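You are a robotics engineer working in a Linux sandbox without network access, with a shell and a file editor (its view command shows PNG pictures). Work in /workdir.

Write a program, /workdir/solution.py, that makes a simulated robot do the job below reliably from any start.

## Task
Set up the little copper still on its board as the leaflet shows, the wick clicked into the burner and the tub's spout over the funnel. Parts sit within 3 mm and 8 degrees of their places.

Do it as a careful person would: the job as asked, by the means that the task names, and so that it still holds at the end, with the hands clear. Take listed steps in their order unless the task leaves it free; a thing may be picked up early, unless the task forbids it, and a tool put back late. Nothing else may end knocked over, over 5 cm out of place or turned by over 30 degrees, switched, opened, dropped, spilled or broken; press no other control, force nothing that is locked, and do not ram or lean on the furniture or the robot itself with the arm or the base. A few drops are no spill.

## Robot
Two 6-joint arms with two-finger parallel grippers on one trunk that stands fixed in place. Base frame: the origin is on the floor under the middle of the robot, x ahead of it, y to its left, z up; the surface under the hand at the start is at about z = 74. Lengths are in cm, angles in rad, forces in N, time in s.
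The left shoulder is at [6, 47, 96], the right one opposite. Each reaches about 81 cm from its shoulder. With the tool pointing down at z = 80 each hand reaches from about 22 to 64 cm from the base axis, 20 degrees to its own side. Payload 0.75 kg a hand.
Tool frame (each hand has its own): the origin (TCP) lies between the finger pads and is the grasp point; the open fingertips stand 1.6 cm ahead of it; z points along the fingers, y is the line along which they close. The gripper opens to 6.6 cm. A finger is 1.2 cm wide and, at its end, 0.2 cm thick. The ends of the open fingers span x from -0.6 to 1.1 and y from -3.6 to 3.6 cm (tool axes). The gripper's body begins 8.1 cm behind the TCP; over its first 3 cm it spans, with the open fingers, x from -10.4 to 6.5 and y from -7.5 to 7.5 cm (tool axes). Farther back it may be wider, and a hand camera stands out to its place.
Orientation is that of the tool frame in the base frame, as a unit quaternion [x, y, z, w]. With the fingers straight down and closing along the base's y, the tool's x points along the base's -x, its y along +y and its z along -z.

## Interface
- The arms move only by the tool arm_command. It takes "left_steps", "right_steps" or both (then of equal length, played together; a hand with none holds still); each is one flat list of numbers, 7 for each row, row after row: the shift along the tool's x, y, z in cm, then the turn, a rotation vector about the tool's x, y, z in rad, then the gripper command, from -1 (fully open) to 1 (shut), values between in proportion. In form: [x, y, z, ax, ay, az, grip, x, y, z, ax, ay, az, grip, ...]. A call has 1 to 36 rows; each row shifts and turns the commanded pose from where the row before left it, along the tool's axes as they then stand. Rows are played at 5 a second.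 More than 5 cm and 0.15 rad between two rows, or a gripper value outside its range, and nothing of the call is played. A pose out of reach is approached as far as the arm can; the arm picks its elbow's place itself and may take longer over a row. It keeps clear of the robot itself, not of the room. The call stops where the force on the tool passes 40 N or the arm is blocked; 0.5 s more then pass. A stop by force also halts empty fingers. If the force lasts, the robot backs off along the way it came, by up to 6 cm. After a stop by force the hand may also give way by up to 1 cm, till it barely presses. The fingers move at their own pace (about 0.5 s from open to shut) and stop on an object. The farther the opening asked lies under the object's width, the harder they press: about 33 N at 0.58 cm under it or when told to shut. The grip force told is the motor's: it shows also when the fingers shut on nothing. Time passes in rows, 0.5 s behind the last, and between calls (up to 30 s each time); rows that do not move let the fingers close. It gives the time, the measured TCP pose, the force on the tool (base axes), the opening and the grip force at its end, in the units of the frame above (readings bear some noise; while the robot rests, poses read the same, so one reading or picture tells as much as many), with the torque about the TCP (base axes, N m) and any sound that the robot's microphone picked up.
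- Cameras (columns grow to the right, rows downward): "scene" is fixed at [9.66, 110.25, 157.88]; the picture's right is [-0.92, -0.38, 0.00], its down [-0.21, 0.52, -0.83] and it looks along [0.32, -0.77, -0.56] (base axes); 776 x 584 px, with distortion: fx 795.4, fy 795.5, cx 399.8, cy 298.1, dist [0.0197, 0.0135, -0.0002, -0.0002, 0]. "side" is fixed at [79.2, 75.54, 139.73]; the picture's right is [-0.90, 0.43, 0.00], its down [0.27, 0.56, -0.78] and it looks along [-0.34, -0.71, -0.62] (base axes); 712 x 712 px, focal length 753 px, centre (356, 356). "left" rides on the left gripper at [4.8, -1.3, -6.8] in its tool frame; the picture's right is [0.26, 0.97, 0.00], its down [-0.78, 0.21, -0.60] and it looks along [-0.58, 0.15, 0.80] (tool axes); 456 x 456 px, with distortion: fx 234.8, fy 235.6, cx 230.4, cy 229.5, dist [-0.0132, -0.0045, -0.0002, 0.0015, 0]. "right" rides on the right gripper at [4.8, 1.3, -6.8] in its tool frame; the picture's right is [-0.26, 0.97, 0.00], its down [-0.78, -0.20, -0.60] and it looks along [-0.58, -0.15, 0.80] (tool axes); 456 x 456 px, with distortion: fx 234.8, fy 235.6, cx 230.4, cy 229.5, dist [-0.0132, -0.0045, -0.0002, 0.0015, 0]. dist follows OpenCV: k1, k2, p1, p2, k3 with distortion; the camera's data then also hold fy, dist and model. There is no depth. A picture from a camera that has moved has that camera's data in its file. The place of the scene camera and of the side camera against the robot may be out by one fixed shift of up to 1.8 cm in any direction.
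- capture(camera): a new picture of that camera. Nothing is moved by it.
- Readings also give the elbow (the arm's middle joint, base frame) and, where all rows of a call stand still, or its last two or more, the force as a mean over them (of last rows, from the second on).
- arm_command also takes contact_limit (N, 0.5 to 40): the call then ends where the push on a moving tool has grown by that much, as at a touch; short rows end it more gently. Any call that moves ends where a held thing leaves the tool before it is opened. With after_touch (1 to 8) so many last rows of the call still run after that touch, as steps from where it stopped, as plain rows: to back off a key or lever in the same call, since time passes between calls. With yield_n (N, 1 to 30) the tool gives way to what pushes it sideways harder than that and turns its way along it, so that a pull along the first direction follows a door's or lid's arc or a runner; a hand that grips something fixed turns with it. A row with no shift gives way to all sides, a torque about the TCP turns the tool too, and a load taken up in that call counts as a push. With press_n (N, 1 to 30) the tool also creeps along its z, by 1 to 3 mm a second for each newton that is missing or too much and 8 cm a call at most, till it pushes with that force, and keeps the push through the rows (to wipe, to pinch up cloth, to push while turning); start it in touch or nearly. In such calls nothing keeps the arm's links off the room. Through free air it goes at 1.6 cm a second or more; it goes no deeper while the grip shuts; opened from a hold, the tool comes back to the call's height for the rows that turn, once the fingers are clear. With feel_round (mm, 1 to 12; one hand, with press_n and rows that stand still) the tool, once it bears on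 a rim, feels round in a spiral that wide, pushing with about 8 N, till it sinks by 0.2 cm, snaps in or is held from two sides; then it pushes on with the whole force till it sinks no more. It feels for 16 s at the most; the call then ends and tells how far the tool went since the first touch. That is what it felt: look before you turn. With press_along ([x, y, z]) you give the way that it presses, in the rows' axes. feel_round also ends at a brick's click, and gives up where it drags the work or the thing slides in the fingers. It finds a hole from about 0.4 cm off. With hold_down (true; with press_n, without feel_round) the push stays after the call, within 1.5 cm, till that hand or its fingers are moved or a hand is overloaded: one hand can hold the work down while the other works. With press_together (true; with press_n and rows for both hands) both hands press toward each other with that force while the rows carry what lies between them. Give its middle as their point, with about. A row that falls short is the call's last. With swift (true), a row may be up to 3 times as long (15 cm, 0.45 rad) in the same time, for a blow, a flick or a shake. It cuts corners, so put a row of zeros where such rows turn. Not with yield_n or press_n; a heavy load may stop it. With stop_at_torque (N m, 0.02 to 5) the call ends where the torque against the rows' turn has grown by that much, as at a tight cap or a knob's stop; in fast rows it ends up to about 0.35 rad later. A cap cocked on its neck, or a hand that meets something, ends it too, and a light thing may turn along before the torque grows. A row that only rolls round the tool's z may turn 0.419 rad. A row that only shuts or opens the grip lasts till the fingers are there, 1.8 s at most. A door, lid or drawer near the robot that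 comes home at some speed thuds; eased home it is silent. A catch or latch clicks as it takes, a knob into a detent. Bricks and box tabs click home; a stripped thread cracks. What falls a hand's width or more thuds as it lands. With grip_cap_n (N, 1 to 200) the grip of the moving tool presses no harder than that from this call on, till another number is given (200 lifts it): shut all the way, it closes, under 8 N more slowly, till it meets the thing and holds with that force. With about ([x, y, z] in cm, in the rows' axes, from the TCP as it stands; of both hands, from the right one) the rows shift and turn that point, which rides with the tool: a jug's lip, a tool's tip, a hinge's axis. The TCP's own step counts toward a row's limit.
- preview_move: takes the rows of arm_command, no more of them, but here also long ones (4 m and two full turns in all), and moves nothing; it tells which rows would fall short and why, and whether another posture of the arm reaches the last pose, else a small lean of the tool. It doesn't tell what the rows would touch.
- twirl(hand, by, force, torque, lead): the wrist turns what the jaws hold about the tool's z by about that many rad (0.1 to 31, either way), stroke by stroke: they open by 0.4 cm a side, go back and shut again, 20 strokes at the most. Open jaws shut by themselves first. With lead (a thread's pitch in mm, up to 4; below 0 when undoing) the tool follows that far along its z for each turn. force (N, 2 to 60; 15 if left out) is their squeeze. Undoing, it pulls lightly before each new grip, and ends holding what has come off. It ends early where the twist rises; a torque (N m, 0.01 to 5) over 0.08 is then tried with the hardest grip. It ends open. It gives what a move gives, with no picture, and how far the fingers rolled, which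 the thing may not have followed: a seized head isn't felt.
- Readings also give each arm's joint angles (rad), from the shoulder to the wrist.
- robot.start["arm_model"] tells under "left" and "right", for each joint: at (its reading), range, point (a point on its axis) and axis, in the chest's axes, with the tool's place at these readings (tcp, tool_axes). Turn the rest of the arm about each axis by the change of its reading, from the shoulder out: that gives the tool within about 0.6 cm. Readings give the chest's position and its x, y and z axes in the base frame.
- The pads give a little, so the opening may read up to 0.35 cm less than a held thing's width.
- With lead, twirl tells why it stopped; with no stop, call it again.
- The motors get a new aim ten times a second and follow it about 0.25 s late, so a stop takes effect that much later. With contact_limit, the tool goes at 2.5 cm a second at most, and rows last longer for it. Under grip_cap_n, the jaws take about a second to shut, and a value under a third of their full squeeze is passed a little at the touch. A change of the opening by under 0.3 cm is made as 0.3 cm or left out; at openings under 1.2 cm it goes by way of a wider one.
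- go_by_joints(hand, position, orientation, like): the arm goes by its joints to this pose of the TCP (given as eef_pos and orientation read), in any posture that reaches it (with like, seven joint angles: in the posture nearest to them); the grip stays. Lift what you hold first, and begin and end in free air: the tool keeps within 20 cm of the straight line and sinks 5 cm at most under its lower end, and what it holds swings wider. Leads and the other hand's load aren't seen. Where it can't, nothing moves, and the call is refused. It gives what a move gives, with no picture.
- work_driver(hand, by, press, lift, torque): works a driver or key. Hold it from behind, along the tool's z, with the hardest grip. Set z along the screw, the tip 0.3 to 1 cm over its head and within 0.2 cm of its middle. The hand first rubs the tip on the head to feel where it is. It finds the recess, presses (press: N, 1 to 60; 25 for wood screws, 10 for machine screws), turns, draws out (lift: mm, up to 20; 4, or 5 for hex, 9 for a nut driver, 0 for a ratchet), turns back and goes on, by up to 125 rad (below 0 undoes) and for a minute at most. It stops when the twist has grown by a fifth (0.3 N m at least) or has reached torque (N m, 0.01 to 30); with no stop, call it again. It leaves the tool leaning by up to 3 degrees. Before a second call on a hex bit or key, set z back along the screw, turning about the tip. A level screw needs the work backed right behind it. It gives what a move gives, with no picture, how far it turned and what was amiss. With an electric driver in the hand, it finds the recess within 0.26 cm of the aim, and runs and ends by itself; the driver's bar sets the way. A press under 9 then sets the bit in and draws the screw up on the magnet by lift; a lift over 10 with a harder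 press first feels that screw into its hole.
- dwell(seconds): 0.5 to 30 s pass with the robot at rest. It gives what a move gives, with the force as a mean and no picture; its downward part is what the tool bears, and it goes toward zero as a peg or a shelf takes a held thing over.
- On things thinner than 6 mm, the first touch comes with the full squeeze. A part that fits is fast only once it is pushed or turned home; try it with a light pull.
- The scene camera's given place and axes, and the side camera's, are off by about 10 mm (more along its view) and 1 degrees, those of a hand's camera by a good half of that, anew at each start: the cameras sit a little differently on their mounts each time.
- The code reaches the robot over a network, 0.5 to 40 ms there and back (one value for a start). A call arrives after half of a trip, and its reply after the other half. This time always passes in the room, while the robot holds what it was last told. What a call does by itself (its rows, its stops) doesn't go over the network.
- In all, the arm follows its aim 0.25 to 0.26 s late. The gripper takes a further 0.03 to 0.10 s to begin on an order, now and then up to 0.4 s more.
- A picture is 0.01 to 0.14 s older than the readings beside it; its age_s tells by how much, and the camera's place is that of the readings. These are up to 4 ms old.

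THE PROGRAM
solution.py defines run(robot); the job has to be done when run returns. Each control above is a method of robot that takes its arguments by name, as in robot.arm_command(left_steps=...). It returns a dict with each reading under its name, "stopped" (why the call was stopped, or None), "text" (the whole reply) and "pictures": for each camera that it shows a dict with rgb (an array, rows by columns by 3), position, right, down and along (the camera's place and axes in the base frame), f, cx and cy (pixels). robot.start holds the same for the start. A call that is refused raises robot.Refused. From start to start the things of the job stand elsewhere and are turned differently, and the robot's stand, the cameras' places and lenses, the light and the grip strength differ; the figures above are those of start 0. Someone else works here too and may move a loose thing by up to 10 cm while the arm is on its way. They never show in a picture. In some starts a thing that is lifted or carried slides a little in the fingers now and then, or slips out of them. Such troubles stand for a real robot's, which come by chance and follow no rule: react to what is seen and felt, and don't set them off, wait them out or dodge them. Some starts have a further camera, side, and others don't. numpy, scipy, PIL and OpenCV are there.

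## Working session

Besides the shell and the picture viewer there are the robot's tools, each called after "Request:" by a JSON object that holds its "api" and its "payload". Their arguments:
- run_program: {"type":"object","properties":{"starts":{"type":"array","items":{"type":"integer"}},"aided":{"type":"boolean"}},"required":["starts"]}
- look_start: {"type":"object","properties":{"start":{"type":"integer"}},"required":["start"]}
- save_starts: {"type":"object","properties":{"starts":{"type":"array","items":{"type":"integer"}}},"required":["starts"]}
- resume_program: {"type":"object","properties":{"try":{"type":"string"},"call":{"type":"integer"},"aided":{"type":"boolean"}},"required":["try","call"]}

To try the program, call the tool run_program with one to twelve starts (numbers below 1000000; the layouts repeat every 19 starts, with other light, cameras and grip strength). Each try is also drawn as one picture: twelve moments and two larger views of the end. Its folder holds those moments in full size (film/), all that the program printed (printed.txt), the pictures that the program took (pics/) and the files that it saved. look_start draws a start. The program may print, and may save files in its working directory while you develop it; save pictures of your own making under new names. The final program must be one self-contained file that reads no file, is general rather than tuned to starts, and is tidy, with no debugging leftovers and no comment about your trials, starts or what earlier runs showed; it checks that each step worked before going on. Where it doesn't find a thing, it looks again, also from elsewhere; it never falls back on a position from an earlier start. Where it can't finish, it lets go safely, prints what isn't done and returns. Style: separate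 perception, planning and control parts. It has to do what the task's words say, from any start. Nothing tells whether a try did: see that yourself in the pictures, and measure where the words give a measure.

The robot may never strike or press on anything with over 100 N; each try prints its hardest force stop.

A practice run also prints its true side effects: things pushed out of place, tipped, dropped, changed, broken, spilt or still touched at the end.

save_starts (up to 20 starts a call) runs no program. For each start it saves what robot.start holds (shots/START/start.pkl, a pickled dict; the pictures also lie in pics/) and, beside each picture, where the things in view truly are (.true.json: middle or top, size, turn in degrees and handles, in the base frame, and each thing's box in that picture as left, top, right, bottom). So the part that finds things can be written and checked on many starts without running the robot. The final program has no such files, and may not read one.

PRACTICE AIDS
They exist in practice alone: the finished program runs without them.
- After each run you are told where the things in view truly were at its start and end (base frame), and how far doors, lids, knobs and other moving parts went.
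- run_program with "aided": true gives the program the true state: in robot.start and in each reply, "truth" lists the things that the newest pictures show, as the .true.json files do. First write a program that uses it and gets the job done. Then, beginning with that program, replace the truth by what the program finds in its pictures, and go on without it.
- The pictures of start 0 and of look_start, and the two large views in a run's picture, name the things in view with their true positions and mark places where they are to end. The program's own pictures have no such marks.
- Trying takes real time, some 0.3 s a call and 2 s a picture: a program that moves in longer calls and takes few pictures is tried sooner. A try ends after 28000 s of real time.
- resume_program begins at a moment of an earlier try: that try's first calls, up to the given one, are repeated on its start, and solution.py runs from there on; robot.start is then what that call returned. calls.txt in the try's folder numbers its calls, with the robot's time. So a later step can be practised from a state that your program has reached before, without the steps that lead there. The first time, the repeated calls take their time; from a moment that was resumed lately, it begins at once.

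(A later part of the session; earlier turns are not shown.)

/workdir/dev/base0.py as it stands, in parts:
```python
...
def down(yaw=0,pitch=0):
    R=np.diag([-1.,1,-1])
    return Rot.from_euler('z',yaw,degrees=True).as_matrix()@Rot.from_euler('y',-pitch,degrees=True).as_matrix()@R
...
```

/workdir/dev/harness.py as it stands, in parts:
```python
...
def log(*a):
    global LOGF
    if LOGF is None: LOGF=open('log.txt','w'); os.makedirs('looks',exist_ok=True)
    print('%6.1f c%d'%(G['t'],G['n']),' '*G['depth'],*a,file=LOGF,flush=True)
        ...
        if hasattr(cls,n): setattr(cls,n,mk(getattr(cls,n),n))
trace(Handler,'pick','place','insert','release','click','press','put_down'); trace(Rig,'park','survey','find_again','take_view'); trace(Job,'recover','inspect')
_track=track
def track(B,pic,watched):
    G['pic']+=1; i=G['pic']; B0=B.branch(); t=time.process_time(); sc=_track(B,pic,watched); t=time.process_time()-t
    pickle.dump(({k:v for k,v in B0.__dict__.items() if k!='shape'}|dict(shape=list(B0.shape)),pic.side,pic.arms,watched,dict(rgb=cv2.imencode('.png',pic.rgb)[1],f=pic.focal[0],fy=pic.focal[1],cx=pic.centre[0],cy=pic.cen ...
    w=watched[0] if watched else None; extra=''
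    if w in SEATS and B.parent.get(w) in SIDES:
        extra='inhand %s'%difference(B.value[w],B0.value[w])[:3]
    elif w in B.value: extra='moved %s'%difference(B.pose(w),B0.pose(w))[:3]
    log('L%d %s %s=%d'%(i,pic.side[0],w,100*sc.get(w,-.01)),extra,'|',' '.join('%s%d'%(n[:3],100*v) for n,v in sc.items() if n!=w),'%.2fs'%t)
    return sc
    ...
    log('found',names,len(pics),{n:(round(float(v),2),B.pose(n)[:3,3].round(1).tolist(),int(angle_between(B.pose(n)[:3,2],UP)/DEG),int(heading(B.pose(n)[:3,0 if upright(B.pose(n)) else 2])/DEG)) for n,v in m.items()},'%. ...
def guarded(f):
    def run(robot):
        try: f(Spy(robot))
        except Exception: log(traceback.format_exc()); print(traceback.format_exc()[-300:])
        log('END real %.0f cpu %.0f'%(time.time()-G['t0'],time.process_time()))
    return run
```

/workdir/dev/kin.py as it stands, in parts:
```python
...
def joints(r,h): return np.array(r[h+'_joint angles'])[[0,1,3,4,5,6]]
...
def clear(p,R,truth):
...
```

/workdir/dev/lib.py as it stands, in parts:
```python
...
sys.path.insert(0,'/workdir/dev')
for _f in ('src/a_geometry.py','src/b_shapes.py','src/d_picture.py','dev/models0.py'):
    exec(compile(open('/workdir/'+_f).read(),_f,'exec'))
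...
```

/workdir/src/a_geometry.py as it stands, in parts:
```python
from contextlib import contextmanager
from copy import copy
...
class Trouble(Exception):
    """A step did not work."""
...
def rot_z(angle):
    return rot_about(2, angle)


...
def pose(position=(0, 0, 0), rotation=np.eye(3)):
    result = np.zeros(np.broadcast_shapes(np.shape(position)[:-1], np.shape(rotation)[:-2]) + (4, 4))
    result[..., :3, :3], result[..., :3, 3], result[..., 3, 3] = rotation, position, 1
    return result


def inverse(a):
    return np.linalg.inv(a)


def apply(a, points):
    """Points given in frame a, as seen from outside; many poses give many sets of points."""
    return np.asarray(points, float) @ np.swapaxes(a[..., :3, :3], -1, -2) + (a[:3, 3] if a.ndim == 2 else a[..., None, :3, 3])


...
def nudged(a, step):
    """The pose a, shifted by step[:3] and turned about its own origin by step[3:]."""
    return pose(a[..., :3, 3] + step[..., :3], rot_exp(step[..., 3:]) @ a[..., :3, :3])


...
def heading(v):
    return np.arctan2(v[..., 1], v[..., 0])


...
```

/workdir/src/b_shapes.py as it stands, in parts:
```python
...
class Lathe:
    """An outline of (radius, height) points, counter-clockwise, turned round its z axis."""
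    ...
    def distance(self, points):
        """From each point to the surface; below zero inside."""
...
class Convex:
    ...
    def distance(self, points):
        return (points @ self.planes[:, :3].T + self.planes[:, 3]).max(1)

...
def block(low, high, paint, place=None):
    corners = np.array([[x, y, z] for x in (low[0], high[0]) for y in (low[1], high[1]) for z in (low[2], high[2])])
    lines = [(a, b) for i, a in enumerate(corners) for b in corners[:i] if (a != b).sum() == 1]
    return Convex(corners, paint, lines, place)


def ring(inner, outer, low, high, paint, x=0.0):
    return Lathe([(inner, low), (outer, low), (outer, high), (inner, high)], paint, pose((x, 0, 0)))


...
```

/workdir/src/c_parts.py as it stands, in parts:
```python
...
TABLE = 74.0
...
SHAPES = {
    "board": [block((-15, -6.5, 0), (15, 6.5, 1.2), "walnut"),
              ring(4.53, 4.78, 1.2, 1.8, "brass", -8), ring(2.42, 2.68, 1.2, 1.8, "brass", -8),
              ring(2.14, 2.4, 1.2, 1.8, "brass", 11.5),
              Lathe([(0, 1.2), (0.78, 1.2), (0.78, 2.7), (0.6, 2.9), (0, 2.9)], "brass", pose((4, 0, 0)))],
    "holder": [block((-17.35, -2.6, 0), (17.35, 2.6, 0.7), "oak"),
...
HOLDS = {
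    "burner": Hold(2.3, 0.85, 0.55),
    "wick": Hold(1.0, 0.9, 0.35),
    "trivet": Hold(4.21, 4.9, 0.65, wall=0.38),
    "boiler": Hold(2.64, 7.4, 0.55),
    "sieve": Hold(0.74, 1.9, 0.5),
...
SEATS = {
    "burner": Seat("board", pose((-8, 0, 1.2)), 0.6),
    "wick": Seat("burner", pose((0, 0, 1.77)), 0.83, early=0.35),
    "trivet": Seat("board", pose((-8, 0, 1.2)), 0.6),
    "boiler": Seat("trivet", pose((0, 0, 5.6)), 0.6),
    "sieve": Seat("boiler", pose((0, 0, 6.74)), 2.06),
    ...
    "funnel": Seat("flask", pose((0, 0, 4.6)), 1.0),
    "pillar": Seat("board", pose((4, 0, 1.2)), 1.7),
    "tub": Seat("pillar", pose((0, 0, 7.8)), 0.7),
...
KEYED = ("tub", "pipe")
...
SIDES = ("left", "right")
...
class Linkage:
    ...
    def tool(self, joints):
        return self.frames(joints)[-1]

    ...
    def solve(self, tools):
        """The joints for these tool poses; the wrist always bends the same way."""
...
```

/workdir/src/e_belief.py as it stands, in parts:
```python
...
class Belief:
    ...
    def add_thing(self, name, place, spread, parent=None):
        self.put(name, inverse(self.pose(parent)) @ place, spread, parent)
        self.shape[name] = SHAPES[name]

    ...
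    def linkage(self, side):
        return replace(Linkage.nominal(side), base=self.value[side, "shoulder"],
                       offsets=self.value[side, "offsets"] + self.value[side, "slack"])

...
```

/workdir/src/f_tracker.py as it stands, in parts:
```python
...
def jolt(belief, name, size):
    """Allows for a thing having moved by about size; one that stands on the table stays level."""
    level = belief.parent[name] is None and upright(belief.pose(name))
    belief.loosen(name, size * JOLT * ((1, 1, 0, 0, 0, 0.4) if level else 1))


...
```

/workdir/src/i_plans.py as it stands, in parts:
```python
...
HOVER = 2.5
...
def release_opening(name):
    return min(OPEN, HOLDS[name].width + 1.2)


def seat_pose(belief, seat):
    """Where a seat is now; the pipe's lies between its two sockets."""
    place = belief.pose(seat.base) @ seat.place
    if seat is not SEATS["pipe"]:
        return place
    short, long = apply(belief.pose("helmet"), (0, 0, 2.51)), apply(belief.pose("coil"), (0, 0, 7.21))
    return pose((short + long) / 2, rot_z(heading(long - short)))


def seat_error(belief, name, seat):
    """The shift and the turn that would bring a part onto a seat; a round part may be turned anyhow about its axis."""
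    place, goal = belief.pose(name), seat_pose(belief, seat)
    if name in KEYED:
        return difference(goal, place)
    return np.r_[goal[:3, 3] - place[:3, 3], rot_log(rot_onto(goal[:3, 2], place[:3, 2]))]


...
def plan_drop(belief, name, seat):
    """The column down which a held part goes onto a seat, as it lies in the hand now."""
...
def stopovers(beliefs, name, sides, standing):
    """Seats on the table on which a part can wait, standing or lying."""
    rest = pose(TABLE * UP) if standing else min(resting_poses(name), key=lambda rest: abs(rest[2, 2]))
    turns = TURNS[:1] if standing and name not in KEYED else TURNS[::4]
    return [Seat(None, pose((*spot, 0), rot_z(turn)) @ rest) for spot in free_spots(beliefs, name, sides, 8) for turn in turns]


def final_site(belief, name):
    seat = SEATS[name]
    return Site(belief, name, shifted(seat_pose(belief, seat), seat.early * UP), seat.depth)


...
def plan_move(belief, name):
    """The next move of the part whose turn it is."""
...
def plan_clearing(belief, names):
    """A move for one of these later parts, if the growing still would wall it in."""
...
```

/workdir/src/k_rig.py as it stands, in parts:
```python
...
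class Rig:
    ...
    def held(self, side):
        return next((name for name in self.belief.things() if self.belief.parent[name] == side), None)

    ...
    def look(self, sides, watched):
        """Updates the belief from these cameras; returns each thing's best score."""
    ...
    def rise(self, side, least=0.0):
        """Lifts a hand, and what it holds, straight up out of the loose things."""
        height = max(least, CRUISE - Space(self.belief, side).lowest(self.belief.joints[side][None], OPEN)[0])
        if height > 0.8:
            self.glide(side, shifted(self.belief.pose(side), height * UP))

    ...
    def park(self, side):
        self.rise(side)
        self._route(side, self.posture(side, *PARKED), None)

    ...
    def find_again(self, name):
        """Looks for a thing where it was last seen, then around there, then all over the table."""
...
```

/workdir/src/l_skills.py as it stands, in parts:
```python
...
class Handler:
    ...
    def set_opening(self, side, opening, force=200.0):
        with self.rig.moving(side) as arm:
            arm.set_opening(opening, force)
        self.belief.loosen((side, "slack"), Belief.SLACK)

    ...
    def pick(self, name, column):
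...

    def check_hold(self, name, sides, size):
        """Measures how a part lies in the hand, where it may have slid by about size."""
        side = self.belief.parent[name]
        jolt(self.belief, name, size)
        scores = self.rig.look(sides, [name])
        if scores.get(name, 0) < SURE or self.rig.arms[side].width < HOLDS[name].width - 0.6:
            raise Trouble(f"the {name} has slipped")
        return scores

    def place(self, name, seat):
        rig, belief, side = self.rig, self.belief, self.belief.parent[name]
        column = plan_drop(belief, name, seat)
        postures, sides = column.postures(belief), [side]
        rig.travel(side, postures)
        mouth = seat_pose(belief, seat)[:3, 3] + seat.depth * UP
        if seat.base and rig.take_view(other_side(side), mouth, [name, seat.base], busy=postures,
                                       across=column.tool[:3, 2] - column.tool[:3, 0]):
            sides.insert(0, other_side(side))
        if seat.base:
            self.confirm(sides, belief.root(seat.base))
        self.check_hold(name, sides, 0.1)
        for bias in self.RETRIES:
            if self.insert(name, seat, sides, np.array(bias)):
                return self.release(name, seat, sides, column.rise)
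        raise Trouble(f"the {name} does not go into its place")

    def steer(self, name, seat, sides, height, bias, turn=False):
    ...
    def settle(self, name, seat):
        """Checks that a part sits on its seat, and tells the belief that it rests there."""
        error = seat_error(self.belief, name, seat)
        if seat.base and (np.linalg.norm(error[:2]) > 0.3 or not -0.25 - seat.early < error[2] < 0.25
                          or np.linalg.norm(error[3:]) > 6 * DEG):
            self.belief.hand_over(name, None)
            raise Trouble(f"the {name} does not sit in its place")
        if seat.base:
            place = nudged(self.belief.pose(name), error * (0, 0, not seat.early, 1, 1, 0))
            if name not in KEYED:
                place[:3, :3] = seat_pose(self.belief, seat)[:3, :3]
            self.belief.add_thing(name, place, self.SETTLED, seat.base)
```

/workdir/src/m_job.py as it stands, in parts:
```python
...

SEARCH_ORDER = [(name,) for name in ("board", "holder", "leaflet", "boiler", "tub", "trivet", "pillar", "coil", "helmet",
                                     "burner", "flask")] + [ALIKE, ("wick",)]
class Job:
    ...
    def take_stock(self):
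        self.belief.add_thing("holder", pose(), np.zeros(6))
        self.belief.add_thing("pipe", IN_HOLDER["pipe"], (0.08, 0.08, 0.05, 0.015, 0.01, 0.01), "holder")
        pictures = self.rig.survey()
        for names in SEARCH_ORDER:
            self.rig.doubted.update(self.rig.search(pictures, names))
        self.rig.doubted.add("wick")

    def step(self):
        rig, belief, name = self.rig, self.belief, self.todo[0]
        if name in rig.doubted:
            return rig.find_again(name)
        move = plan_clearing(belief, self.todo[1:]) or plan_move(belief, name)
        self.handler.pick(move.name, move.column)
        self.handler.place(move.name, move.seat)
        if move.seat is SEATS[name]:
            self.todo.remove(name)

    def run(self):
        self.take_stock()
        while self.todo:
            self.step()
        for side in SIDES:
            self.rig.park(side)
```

View /workdir/v/a.png

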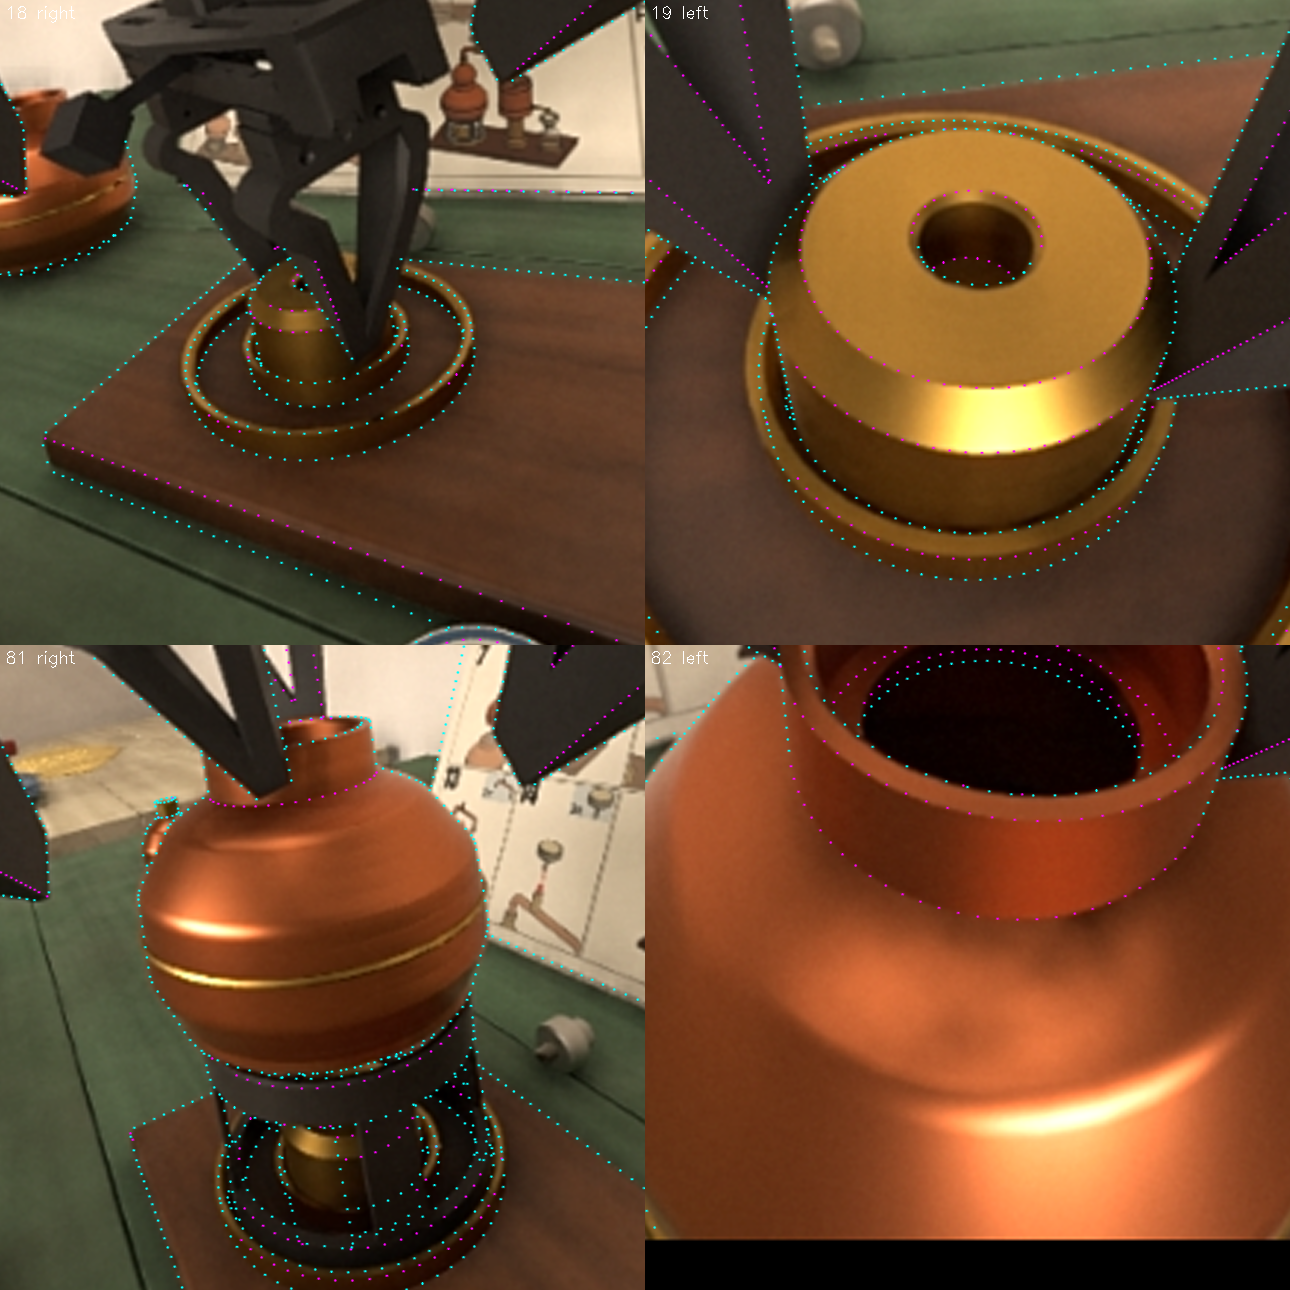

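```bash
cd /workdir && python - <<'E'
def sub(p,*pairs):
    s=open(p).read()
    for a,b in zip(pairs[::2],pairs[1::2]):
        assert a in s,(p,a)
        s=s.replace(a,b)
    open(p,'w').write(s)
open('/workdir/dev/ed.py','w').write('''def sub(p,*pairs):
    p='/workdir/'+p; s=open(p).read()
    for a,b in zip(pairs[::2],pairs[1::2]):
        assert a in s,(p,a)
        s=s.replace(a,b)
    open(p,'w').write(s)
def between(p,a,b,new):
    p='/workdir/'+p; s=open(p).read(); i=s.index(a); j=s.index(b,i) if b else len(s)
    open(p,'w').write(s[:i]+new+s[j:])
''')
exec(open('/workdir/dev/ed.py').read())
between('src/c_parts.py','    "board": [block','    "holder"','''    "board": [block((-15, -6.5, 0), (15, 6.5, 1.4), "walnut"),
              ring(4.53, 4.78, 1.4, 2.0, "brass", -8), ring(2.42, 2.68, 1.4, 2.0, "brass", -8),
              ring(2.14, 2.4, 1.4, 2.0, "brass", 11.5),
              Lathe([(0, 1.4), (0.78, 1.4), (0.78, 2.8), (0.6, 3.0), (0, 3.0)], "brass", pose((4, 0, 0)))],
''')
sub('src/c_parts.py',', 0, 1.2)), 0.6)',', 0, 1.4)), 0.6)','(4, 0, 1.2)), 1.7)','(4, 0, 1.4)), 1.6)')
between('src/i_plans.py','def seat_pose','def seat_error','''def seat_pose(belief, seat):
    """Where a seat is now; the tub's points along the board, and the pipe's lies between its two sockets."""
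    place = belief.pose(seat.base) @ seat.place
    if seat is SEATS["tub"]:
        return pose(place[:3, 3], belief.pose("board")[:3, :3])
    if seat is SEATS["pipe"]:
        short, long = apply(belief.pose("helmet"), (0, 0, 2.51)), apply(belief.pose("coil"), (0, 0, 7.21))
        return pose((short + long) / 2, rot_z(heading(long - short)))
    return place


''')
sub('src/l_skills.py','''            if name not in KEYED:
                place[:3, :3] = seat_pose(self.belief, seat)[:3, :3]
''','')
between('src/l_skills.py','    def check_hold','    def place(','''    def check_hold(self, name, sides, size):
        """Measures how a part lies in the hand, where it may have slid by about size."""
        belief, side, hold = self.belief, self.belief.parent[name], HOLDS[name]
        jolt(belief, name, size)
        seen = self.rig.look(sides, [name]).get(name, 0) >= SURE
        tips = apply(inverse(belief.value[name]), (0.19, 0, 1.6))
        between = min(solid.distance(apply(inverse(solid.place), tips[None]))[0] for solid in SHAPES[name]) < 0.25
        if not (seen and between and self.rig.arms[side].width > hold.width - 0.6):
            raise Trouble(f"the {name} has slipped")

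    def free_hand(self, side):
        """After a trouble: sets down what the hand still holds, and lifts the hand clear."""
        rig, belief, name = self.rig, self.belief, self.rig.held(side)
        if name:
            try:
                self.check_hold(name, [side], 0.25)
            except Trouble:
                belief.add_thing(name, pose((*belief.pose(name)[:2, 3], TABLE)), np.ones(6))
                rig.doubted.add(name)
                self.set_opening(side, release_opening(name))
            else:
                rig.rise(side, HOVER)
                self.place(name, plan_refuge(belief, name))
        rig.rise(side)

''')
sub('src/i_plans.py','def final_site','''def plan_refuge(belief, name):
    """A bare place on which a held part can be set down."""
    standing = abs(belief.value[name][2, 2]) > 0.4
    for seat in stopovers([belief], name, [belief.parent[name]], standing and name != "wick"):
        with suppress(Trouble):
            plan_drop(belief, name, seat)
            return seat
    raise Trouble(f"there is no place to set the {name} down")


def final_site''')
sub('src/a_geometry.py','import contextmanager','import contextmanager, suppress')
between('src/m_job.py','    def step(',None,'''    def step(self):
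        rig, belief, name = self.rig, self.belief, self.todo[0]
        for side in SIDES:
            if rig.held(side):
                self.handler.free_hand(side)
        lost = [other for other in ("board", "holder", *self.todo) if other in rig.doubted
                and (other != "wick" or other == name) and belief.parent.get(other) is None]
        if lost:
            return rig.find_again(lost[0])
        move = plan_clearing(belief, self.todo[1:]) or plan_move(belief, name)
        self.handler.pick(move.name, move.column)
        self.handler.place(move.name, move.seat)
        if move.seat is SEATS[name]:
            self.todo.remove(name)

    def run(self):
        self.take_stock()
        troubles = 0
        while self.todo and troubles < self.PATIENCE:
            try:
                self.step()
            except Trouble as trouble:
                troubles += 1
                print("Trying again:", trouble)
        for side in SIDES:
            self.rig.park(side)
''')
sub('dev/harness.py',"def guarded(f):",'''JL=[]
_pic=Rig.picture
def pic_(s,side):
    p=_pic(s,side); a=s.arms[side]; JL.append((side,'pic',G['t'],a.aim_joints,a.joints.copy(),s.held(side))); return p
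Rig.picture=pic_
for _n in ('inch','follow'):
    def mk(f,n):
        def g(s,*a,**k):
            want=s.linkage.solve(nudged(s.linkage.tool(s.joints),a[0])) if n=='inch' else a[0][-1]
            try: f(s,*a,**k)
            finally: JL.append((s.side,n,G['t'],s.aim_joints,s.joints.copy(),want))
        return g
    setattr(Arm,_n,mk(getattr(Arm,_n),_n))
def guarded(f):''',"        log('END real","        pickle.dump(JL,open('joints.pkl','wb')); log('END real",
"'%.2fs'%t)","'w%.2f'%pic.arms[pic.side][1])","'press','put_down')","'press','free_hand')")
E
cat > solution.py <<'E'
exec(open('/workdir/dev/harness.py').read())
@guarded
def run(robot):
    job=Job(robot); job.todo.remove('wick'); job.PATIENCE=4
    job.run()
E
```

```text
(no output)
```

Request:
{"api": "run_program", "payload": {"starts": [7,8,9,14], "aided": true}}

```text
start 7: the program ran to its end; ended at 285 s after 304 calls; force stops 0; side effects: none; picture: runs/020_start7/film.png
truly, at the start (base frame, cm): still board middle [50.0, 0.1, 75.5], turned -95.0 degrees; spirit burner middle [38.4, 46.4, 75.3], turned -92.0 degrees; iron trivet middle [34.8, 36.5, 77.1], turned -10.0 degrees; copper boiler middle [53.0, 36.0, 78.4], turned -90.0 degrees; mash sieve middle [68.1, 30.0, 75.6], turned 128.0 degrees; copper helmet middle [51.6, 49.9, 77.3], turned -77.0 degrees; oak pillar middle [30.0, -21.3, 78.3], turned -102.0 degrees; cooling tub middle [48.3, -29.0, 77.9], turned -179.0 degrees; copper coil middle [32.8, -39.5, 78.2], turned -111.0 degrees; swan neck pipe middle [32.0, 0.7, 79.5], turned -98.0 degrees; dial thermometer middle [60.9, 20.6, 75.7], turned -152.0 degrees; blue flask middle [37.5, -27.2, 76.8], turned 107.0 degrees; small funnel middle [37.2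, -20.0, 75.5], turned -107.0 degrees; wick plug middle [37.9, 27.0, 75.0], turned 93.0 degrees; pipe holder middle [32.4, 3.7, 76.5], turned -98.0 degrees
truly, at the end (base frame, cm): still board middle [49.9, 0.3, 75.5], turned -95.0 degrees; spirit burner middle [50.5, 8.2, 76.7], turned 148.0 degrees; iron trivet middle [36.2, 34.7, 77.1], turned -7.0 degrees; copper boiler middle [53.0, 36.0, 78.4], turned -90.0 degrees; mash sieve middle [68.1, 30.0, 75.6], turned 128.0 degrees; copper helmet middle [51.6, 49.9, 77.3], turned -77.0 degrees; oak pillar middle [30.0, -21.3, 78.3], turned -102.0 degrees; cooling tub middle [48.3, -29.0, 77.9], turned -179.0 degrees; copper coil middle [32.8, -39.5, 78.2], turned -111.0 degrees; swan neck pipe middle [32.0, 0.7, 79.5], turned -98.0 degrees; dial thermometer middle [60.9, 20.6, 75.7], turned -152.0 degrees; blue flask middle [37.5, -27.2, 76.8], turned 107.0 degrees; small funnel middle [37.2, -20.0, 75.5], turned -107.0 degrees; wick plug middle [37.9, 27.0, 75.0], turned 93.0 degrees
Trying again: the burner does not go into its place
Trying again: the trivet has slipped
Trying again: no hand can bring the trivet to its place
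Trying again: no hand can bring the trivet to its place

start 8: the program ran to its end; ended at 335 s after 303 calls; force stops 0; side effects: trial boiler is still touched; picture: runs/020_start8/film.png
truly, at the start (base frame, cm): still board middle [44.8, 2.6, 75.5], turned -89.0 degrees; spirit burner middle [29.1, 44.2, 75.3], turned 96.0 degrees; iron trivet middle [36.3, 30.1, 77.1], turned -164.0 degrees; copper boiler middle [52.3, 27.3, 78.4], turned -87.0 degrees; mash sieve middle [41.2, 56.8, 75.6], turned -174.0 degrees; copper helmet middle [54.6, 40.4, 77.3], turned 9.0 degrees; oak pillar middle [41.9, -23.8, 78.3], turned -32.0 degrees; cooling tub middle [57.5, -8.0, 77.9], turned -87.0 degrees; copper coil middle [48.6, -40.4, 78.2], turned 103.0 degrees; swan neck pipe middle [33.6, 0.2, 79.5], turned -89.0 degrees; dial thermometer middle [45.4, 46.5, 75.7], turned 18.0 degrees; blue flask middle [60.0, -25.5, 76.8], turned -42.0 degrees; small funnel middle [41.7, -31.6, 75.5], turned -136.0 degrees; wick plug middle [31.6, 19.6, 75.9], turned 134.0 degrees; pipe holder middle [33.5, 3.3, 76.5], turned -89.0 degrees; leaflet middle [75.5, 6.9, 87.3], turned -92.0 degrees
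truly, at the end (base frame, cm): still board middle [44.8, 2.6, 75.5], turned -89.0 degrees; spirit burner middle [44.7, 10.5, 76.7], turned 151.0 degrees; iron trivet middle [44.6, 10.5, 78.5], turned 151.0 degrees; copper boiler middle [28.8, 39.6, 98.6], turned -66.0 degrees; mash sieve middle [41.2, 56.8, 75.6], turned -174.0 degrees; copper helmet middle [54.6, 40.4, 77.3], turned 9.0 degrees; oak pillar middle [41.9, -23.8, 78.3], turned -32.0 degrees; cooling tub middle [57.5, -8.0, 77.9], turned -87.0 degrees; copper coil middle [48.6, -40.4, 78.2], turned 103.0 degrees; swan neck pipe middle [33.6, 0.2, 79.5], turned -89.0 degrees; dial thermometer middle [45.4, 46.5, 75.7], turned 18.0 degrees; blue flask middle [60.0, -25.5, 76.8], turned -42.0 degrees; small funnel middle [41.7, -31.6, 75.5], turned -136.0 degrees; wick plug middle [31.6, 19.6, 75.9], turned 134.0 degrees
Trying again: the boiler has slipped
Trying again: the boiler has slipped
Trying again: the boiler has slipped
Trying again: the boiler has slipped

start 9: the program ran to its end; ended at 274 s after 193 calls; force stops 0; side effects: trial boiler is still touched; picture: runs/020_start9/film.png
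truly, at the start (base frame, cm): still board middle [46.2, -3.1, 75.5], turned -96.0 degrees; spirit burner middle [31.5, 48.2, 75.3], turned 91.0 degrees; iron trivet middle [50.2, 50.4, 77.1], turned -179.0 degrees; copper boiler middle [55.1, 26.8, 78.4], turned 10.0 degrees; mash sieve middle [44.2, 39.4, 75.6], turned -94.0 degrees; copper helmet middle [62.8, 43.6, 77.3], turned 32.0 degrees; oak pillar middle [59.3, -14.0, 78.3], turned -24.0 degrees; cooling tub middle [61.7, -33.3, 77.9], turned -11.0 degrees; copper coil middle [28.7, -40.0, 78.2], turned 14.0 degrees; swan neck pipe middle [28.8, -6.0, 79.5], turned -91.0 degrees; dial thermometer middle [29.5, 9.8, 76.5], turned -83.0 degrees; blue flask middle [50.2, -39.4, 76.8], turned -76.0 degrees; small funnel middle [36.0, -24.5, 75.5], turned 24.0 degrees; wick plug middle [29.7, 25.2, 75.0], turned -105.0 degrees; pipe holder middle [28.9, -2.9, 76.5], turned -91.0 degrees
truly, at the end (base frame, cm): still board middle [46.2, -3.2, 75.5], turned -96.0 degrees; spirit burner middle [47.2, 4.8, 76.7], turned -43.0 degrees; iron trivet middle [47.1, 4.9, 78.5], turned 94.0 degrees; copper boiler middle [28.6, 39.9, 98.4], turned 38.0 degrees; mash sieve middle [44.2, 39.4, 75.6], turned -94.0 degrees; copper helmet middle [62.8, 43.6, 77.3], turned 32.0 degrees; oak pillar middle [59.3, -14.0, 78.3], turned -24.0 degrees; cooling tub middle [61.7, -33.3, 77.9], turned -11.0 degrees; copper coil middle [28.7, -40.0, 78.2], turned 14.0 degrees; swan neck pipe middle [28.8, -6.0, 79.5], turned -91.0 degrees; dial thermometer middle [29.5, 9.8, 76.5], turned -83.0 degrees; blue flask middle [50.2, -39.4, 76.8], turned -76.0 degrees; small funnel middle [36.0, -24.5, 75.5], turned 24.0 degrees;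 wick plug middle [29.7, 25.2, 75.0], turned -105.0 degrees
Trying again: the boiler has slipped
Trying again: the boiler has slipped
Trying again: the boiler has slipped
Trying again: the boiler has slipped

start 14: the program ran to its end; ended at 275 s after 200 calls; force stops 0; side effects: trial boiler is still touched; picture: runs/020_start14/film.png
truly, at the start (base frame, cm): still board middle [48.0, 10.0, 75.5], turned -90.0 degrees; spirit burner middle [40.7, 46.3, 75.3], turned 31.0 degrees; iron trivet middle [35.2, 33.1, 77.1], turned 153.0 degrees; copper boiler middle [54.6, 40.2, 78.4], turned -173.0 degrees; mash sieve middle [30.9, 45.0, 75.6], turned -76.0 degrees; copper helmet middle [52.9, 57.5, 77.3], turned -133.0 degrees; oak pillar middle [49.4, -13.1, 78.3], turned 63.0 degrees; cooling tub middle [64.0, -18.5, 77.9], turned -120.0 degrees; copper coil middle [33.6, -21.0, 78.2], turned -153.0 degrees; swan neck pipe middle [30.4, 2.7, 79.5], turned -88.0 degrees; dial thermometer middle [34.5, 21.3, 75.7], turned 31.0 degrees; blue flask middle [63.3, -32.3, 76.8], turned 77.0 degrees; small funnel middle [37.6, 9.7, 75.5], turned 96.0 degrees; wick plug middle [58.2, 18.7, 75.0], turned 1.0 degrees; pipe holder middle [30.3, 5.7, 76.5], turned -88.0 degrees; leaflet middle [73.3, 16.6, 87.3], turned -87.0 degrees
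truly, at the end (base frame, cm): still board middle [48.0, 10.0, 75.5], turned -90.0 degrees; spirit burner middle [47.9, 18.1, 76.7], turned -54.0 degrees; iron trivet middle [47.9, 18.0, 78.5], turned 120.0 degrees; copper boiler middle [29.1, 39.7, 98.4], turned 141.0 degrees; mash sieve middle [30.9, 45.0, 75.6], turned -76.0 degrees; copper helmet middle [52.9, 57.5, 77.3], turned -133.0 degrees; oak pillar middle [49.4, -13.1, 78.3], turned 63.0 degrees; cooling tub middle [64.0, -18.5, 77.9], turned -120.0 degrees; copper coil middle [33.6, -21.0, 78.2], turned -153.0 degrees; swan neck pipe middle [30.4, 2.7, 79.5], turned -88.0 degrees; dial thermometer middle [34.5, 21.3, 75.7], turned 31.0 degrees; blue flask middle [63.3, -32.3, 76.8], turned 77.0 degrees; small funnel middle [37.6, 9.7, 75.5], turned 96.0 degrees; wick plug middle [58.2, 18.7, 75.0], turned 1.0 degrees; pipe holder middle [30.3, 5.7, 76.5], turned -88.0 degrees
Trying again: the trivet has slipped
Trying again: the boiler has slipped
Trying again: the boiler has slipped
Trying again: the boiler has slipped
```

```bash
cd /workdir && grep -v ' L[0-9]' runs/020_start7/log.txt | sed -n '17,200p' | cut -c1-170 | awk 'NR<32 || !/steer/' ; grep -A14 'pick boiler' runs/020_start8/log.txt | cut -c1-150 | head -22;  grep -B8 -A6 'TROUBLE' runs/020_start14/log.txt | head -18 | cut -c1-150
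```

```text
  22.3 c20  pick burner col(left [38.34 46.34 76.59] lean19 b72 rise10.5)
  65.0 c33   opening 0.00 -> 4.44
  68.8 c36  place burner seat(board )
  73.5 c37   take_view right [50.86  8.11 76.02] ['burner', 'board']
  78.5 c42   insert burner seat(board ) ['right', 'left'] [0 0 0]
  81.2 c45    steer h3.10 lack [ 0.14 -0.1   0.02] tilt [-0.45 -0.19 -0.  ] doubt 0.02 true [ 0.2  -0.03  0.2 ] F [ 2.1 -1.8  2.3]
  83.1 c48    steer h1.90 lack [-0.09  0.05 -0.05] tilt [-0.54 -0.31 -0.  ] doubt 0.02 true [-0.1   0.07  0.1 ] F [-7.   6.3  1. ]
  84.8 c51    steer h1.20 lack [-0.01 -0.01  0.1 ] tilt [-0.35 -0.09 -0.  ] doubt 0.02 true [-0.   -0.03  0.3 ] F [ 1.5 -0.3  2.5]
  86.1 c54    steer h1.05 lack [ 0.01 -0.03  0.01] tilt [-0.37 -0.15 -0.  ] doubt 0.02 true [-0.   -0.03  0.15] F [ 1.1 -0.5  1.8]
  87.9 c57    steer h-0.15 lack [-0.1   0.06 -0.39] tilt [-0.29 -0.41  0.  ] doubt 0.03 true [-0.1   0.07 -0.25] F [-7.4  6.4  5.1]
  89.6 c60    steer h-0.15 lack [-0.11  0.04 -0.34] tilt [-0.08 -0.3   0.  ] doubt 0.03 true [-0.1   0.07 -0.25] F [ 0.  -0.3 13.6]
  89.6 c60   insert burner seat(board ) ['right', 'left'] [0 0 0]
  91.2 c63    steer h3.10 lack [ 0.07 -0.05  0.41] tilt [-0.33 -0.4   0.  ] doubt 0.02 true [0.1  0.07 0.5 ] F [-0.6  0.  -5.2]
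  92.9 c66    steer h1.90 lack [-0.2   0.22 -0.6 ] tilt [ 0.25  0.37 -0.  ] doubt 0.02 true [-0.2   0.27 -0.5 ] F [-1.8  0.9  2. ]
  95.0 c69    steer h1.20 lack [ 0.28 -0.2   0.3 ] tilt [-0.22 -0.32  0.  ] doubt 0.02 true [ 0.3  -0.13  0.5 ] F [ 1.3 -0.7  1.6]
  96.4 c72    steer h1.05 lack [-0.15 -0.   -0.04] tilt [ 0.   -0.01  0.  ] doubt 0.02 true [-0.1   0.07  0.15] F [-8.9  7.2  1.5]
  97.8 c75    steer h0.95 lack [0.12 0.05 0.09] tilt [-0.25 -0.23  0.  ] doubt 0.02 true [0.1  0.07 0.25] F [ 9.  -7.6 -3.3]
  99.3 c78    steer h0.85 lack [-0.11 -0.1  -0.04] tilt [-0.11 -0.08 -0.  ] doubt 0.02 true [-0.1  -0.03  0.05] F [-8.3  6.4  1.5]
 100.6 c81    steer h0.80 lack [ 0.16 -0.02  0.15] tilt [-0.34 -0.53  0.  ] doubt 0.02 true [ 0.2  -0.03  0.3 ] F [-2.8  2.4  1. ]
 101.9 c84    steer h0.80 lack [-0.24  0.09 -0.2 ] tilt [-0.1  -0.12  0.  ] doubt 0.02 true [-0.2   0.17 -0.1 ] F [-8.7  7.1  1.6]
 103.7 c87    steer h-0.15 lack [ 0.01  0.1  -0.48] tilt [ 0.09 -0.33  0.  ] doubt 0.03 true [-0.    0.17 -0.35] F [ 2.   0.5 10.6]
 105.4 c90    steer h-0.15 lack [-0.1   0.06 -0.36] tilt [ 0.32 -0.16  0.  ] doubt 0.03 true [-0.1   0.07 -0.25] F [ 0.9 -2.2 13.8]
 105.4 c90   insert burner seat(board ) ['right', 'left'] [0.1 0.  0. ]
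 107.3 c93    steer h3.10 lack [-0.06  0.   -0.16] tilt [ 0.45  0.33 -0.  ] doubt 0.02 true [-0.2   0.07  0.  ] F [ 4.1 -3.  -6. ]
 109.4 c96    steer h1.90 lack [ 0.19 -0.05 -0.01] tilt [0.38 0.13 0.  ] doubt 0.02 true [ 0.1  -0.03  0.2 ] F [ 1.9 -0.4  2.6]
 111.2 c99    steer h1.20 lack [-0.11 -0.01 -0.02] tilt [0.38 0.09 0.  ] doubt 0.02 true [-0.2   0.07  0.2 ] F [-7.9  6.4  2.1]
 112.6 c102    steer h1.05 lack [0.17 0.04 0.36] tilt [ 0.51  0.32 -0.  ] doubt 0.03 true [0.1  0.07 0.45] F [ 3.2 -1.7  1.8]
 114.0 c105    steer h0.95 lack [-0.2  -0.01 -0.15] tilt [0.71 0.3  0.  ] doubt 0.02 true [-0.2  -0.03  0.05] F [ 3.6 -2.7 -5.7]
 115.5 c108    steer h0.85 lack [ 0.07  0.06 -0.16] tilt [0.42 0.19 0.  ] doubt 0.02 true [-0.    0.07  0.05] F [ 7.7 -7.8 -3.8]
 117.0 c111    steer h0.80 lack [ 0.15 -0.19  0.13] tilt [ 0.33 -0.    0.  ] doubt 0.02 true [ 0.1  -0.13  0.3 ] F [-4.5  2.6  2.8]
 118.4 c114    steer h0.80 lack [-0.15  0.25 -0.16] tilt [0.61 0.13 0.  ] doubt 0.02 true [-0.2   0.27  0.  ] F [-8.   8.2  1.2]
 121.5 c120   insert burner seat(board ) ['right', 'left'] [-0.1  0.   0. ]
 137.0 c150   insert burner seat(board ) ['right', 'left'] [0.  0.1 0. ]
 153.2 c180   insert burner seat(board ) ['right', 'left'] [ 0.  -0.1  0. ]
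 169.6 c210   TROUBLE in place the burner does not go into its place
 169.6 c210  free_hand left
 172.1 c212   place burner seat(None [40. 54. 74.])
 179.1 c214    insert burner seat(None [40. 54. 74.]) ['left'] [0 0 0]
 186.3 c224    release burner seat(None [40. 54. 74.]) ['left'] 10.50
 187.4 c225     opening 5.80 -> 5.84
 191.6 c229     settle burner [-0.03  0.06 -0.03 -0.06  0.15  0.  ]
 191.6 c229  pick burner col(left [39.99 53.76 76.62] lean20 b79 rise10.5)
 202.3 c242   opening 0.00 -> 4.44
 206.0 c245  place burner seat(board )
 206.0 c245   park right
 216.1 c247   take_view right [50.87  8.3  75.97] ['burner', 'board']
 221.9 c252   insert burner seat(board ) ['right', 'left'] [0 0 0]
 232.6 c270   release burner seat(board ) ['right', 'left'] 9.14
 234.1 c271    opening 5.80 -> 5.84
 238.5 c277    settle burner [ 0.07 -0.01 -0.11 -0.27 -0.48  0.  ]
 238.5 c277  pick trivet col(left [35.65 32.41 80.59] lean9 b10 rise10.5)
 251.3 c290   opening 0.00 -> 0.38
 253.4 c292   TROUBLE in pick the trivet has slipped
 253.4 c292  free_hand left
 255.0 c294   opening 1.58 -> 1.57
 255.9 c295  find_again trivet
 255.9 c295   park right
 261.5 c296   take_view left [35.12 36.5  74.  ] ['trivet']
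 263.8 c298   park right
 264.6 c299   take_view left [35.12 36.5  74.  ] ['trivet']
 269.7 c302   found ['trivet'] 2 {'trivet': (1.07, [36.4, 34.7, 80.2], 179, 17)} 7.3s
 269.7 c302  park left
 284.1 c303  park right
 284.8 c304  END real 422 cpu 91
 208.8 c228  pick boiler col(left [52.29 27.38 83.14] lean20 b-21 rise10.5)
 211.4 c230   L131 l boiler=82 moved [-0.02 -0.    0.  ] | boa88 tri91 hel85 w6.55
 213.3 c232   L132 l boiler=88 moved [-0.01 -0.01  0.  ] | boa90 hel89 w6.55
 215.3 c234   L133 l boiler=88 moved [ 0. -0.  0.] | boa83 hel86 w6.55
 216.9 c236   L134 l boiler=90 moved [-0. -0.  0.] | boa88 hel87 w6.55
 218.1 c238   L135 l boiler=89 moved [ 0. -0.  0.] | boa90 hel84 w6.55
 219.3 c240   L136 l boiler=89 moved [ 0. -0.  0.] | boa79 hel89 w6.55
 221.1 c241   opening 0.00 -> 5.23
 223.2 c243   L137 l boiler=89 inhand [ 0.04  0.13 -0.  ] | boa88 hel90 w5.23
 223.2 c243   TROUBLE in pick the boiler has slipped
 223.2 c243  free_hand left
 223.2 c244   L138 l boiler=88 inhand [-0.01  0.   -0.01] | boa86 hel89 w5.23
 224.9 c245   opening 6.48 -> 6.43
 224.9 c245  find_again boiler
 224.9 c245   park right
--
 237.9 c251  pick boiler col(left [52.71 26.98 83.19] lean20 b-16 rise10.5)
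 252.0 c253   L139 l boiler=85 moved [-0.04  0.02 -0.02] | boa98 hel93 w6.43
 254.0 c255   L140 l boiler=84 moved [-0.   -0.    0.01] | boa87 hel90 w6.43
 256.0 c257   L141 l boiler=89 moved [ 0. -0.  0.] | boa86 hel87 w6.43
 257.4 c259   L142 l boiler=87 moved [ 0.01 -0.    0.  ] | boa86 hel91 w6.43
 259.2 c260   opening 0.00 -> 5.16
 101.6 c74   L32 l trivet=86 moved [-0.02 -0.1   0.  ] | hol96 boa83 the80 sie97 fun93 w1.81
 103.5 c76   L33 l trivet=86 moved [ 0.   -0.01 -0.  ] | hol79 boa82 the89 w1.81
 105.4 c78   L34 l trivet=87 moved [ 0.01 -0.   -0.  ] | hol84 boa79 the90 w1.81
 106.8 c80   L35 l trivet=87 moved [ 0.01 -0.   -0.  ] | hol84 boa88 the91 w1.81
 108.1 c82   L36 l trivet=87 moved [ 0. -0. -0.] | hol86 boa79 the90 w1.81
 109.4 c84   L37 l trivet=87 moved [ 0.01  0.   -0.  ] | hol79 boa89 the90 w1.81
 110.6 c85   opening 0.00 -> 0.36
 112.7 c87   L38 l trivet=88 inhand [ 0.37 -0.1  -0.  ] | hol93 boa77 the90 w0.36
 112.7 c87   TROUBLE in pick the trivet has slipped
 112.7 c87  free_hand left
 112.7 c88   L39 l trivet=88 inhand [ 0.02 -0.   -0.  ] | hol91 boa80 the91 w0.36
 114.7 c89   opening 1.58 -> 1.55
 115.6 c90  find_again trivet
 115.6 c90   park right
 120.9 c91   take_view left [35.75 33.24 74.  ] ['trivet']
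--
 183.7 c148    settle trivet [-0.05  0.03 -0.02 -0.12 -0.2  -0.  ]
 183.7 c148  pick boiler col(left [55.01 40.48 83.14] lean20 b-4 rise10.5)
```

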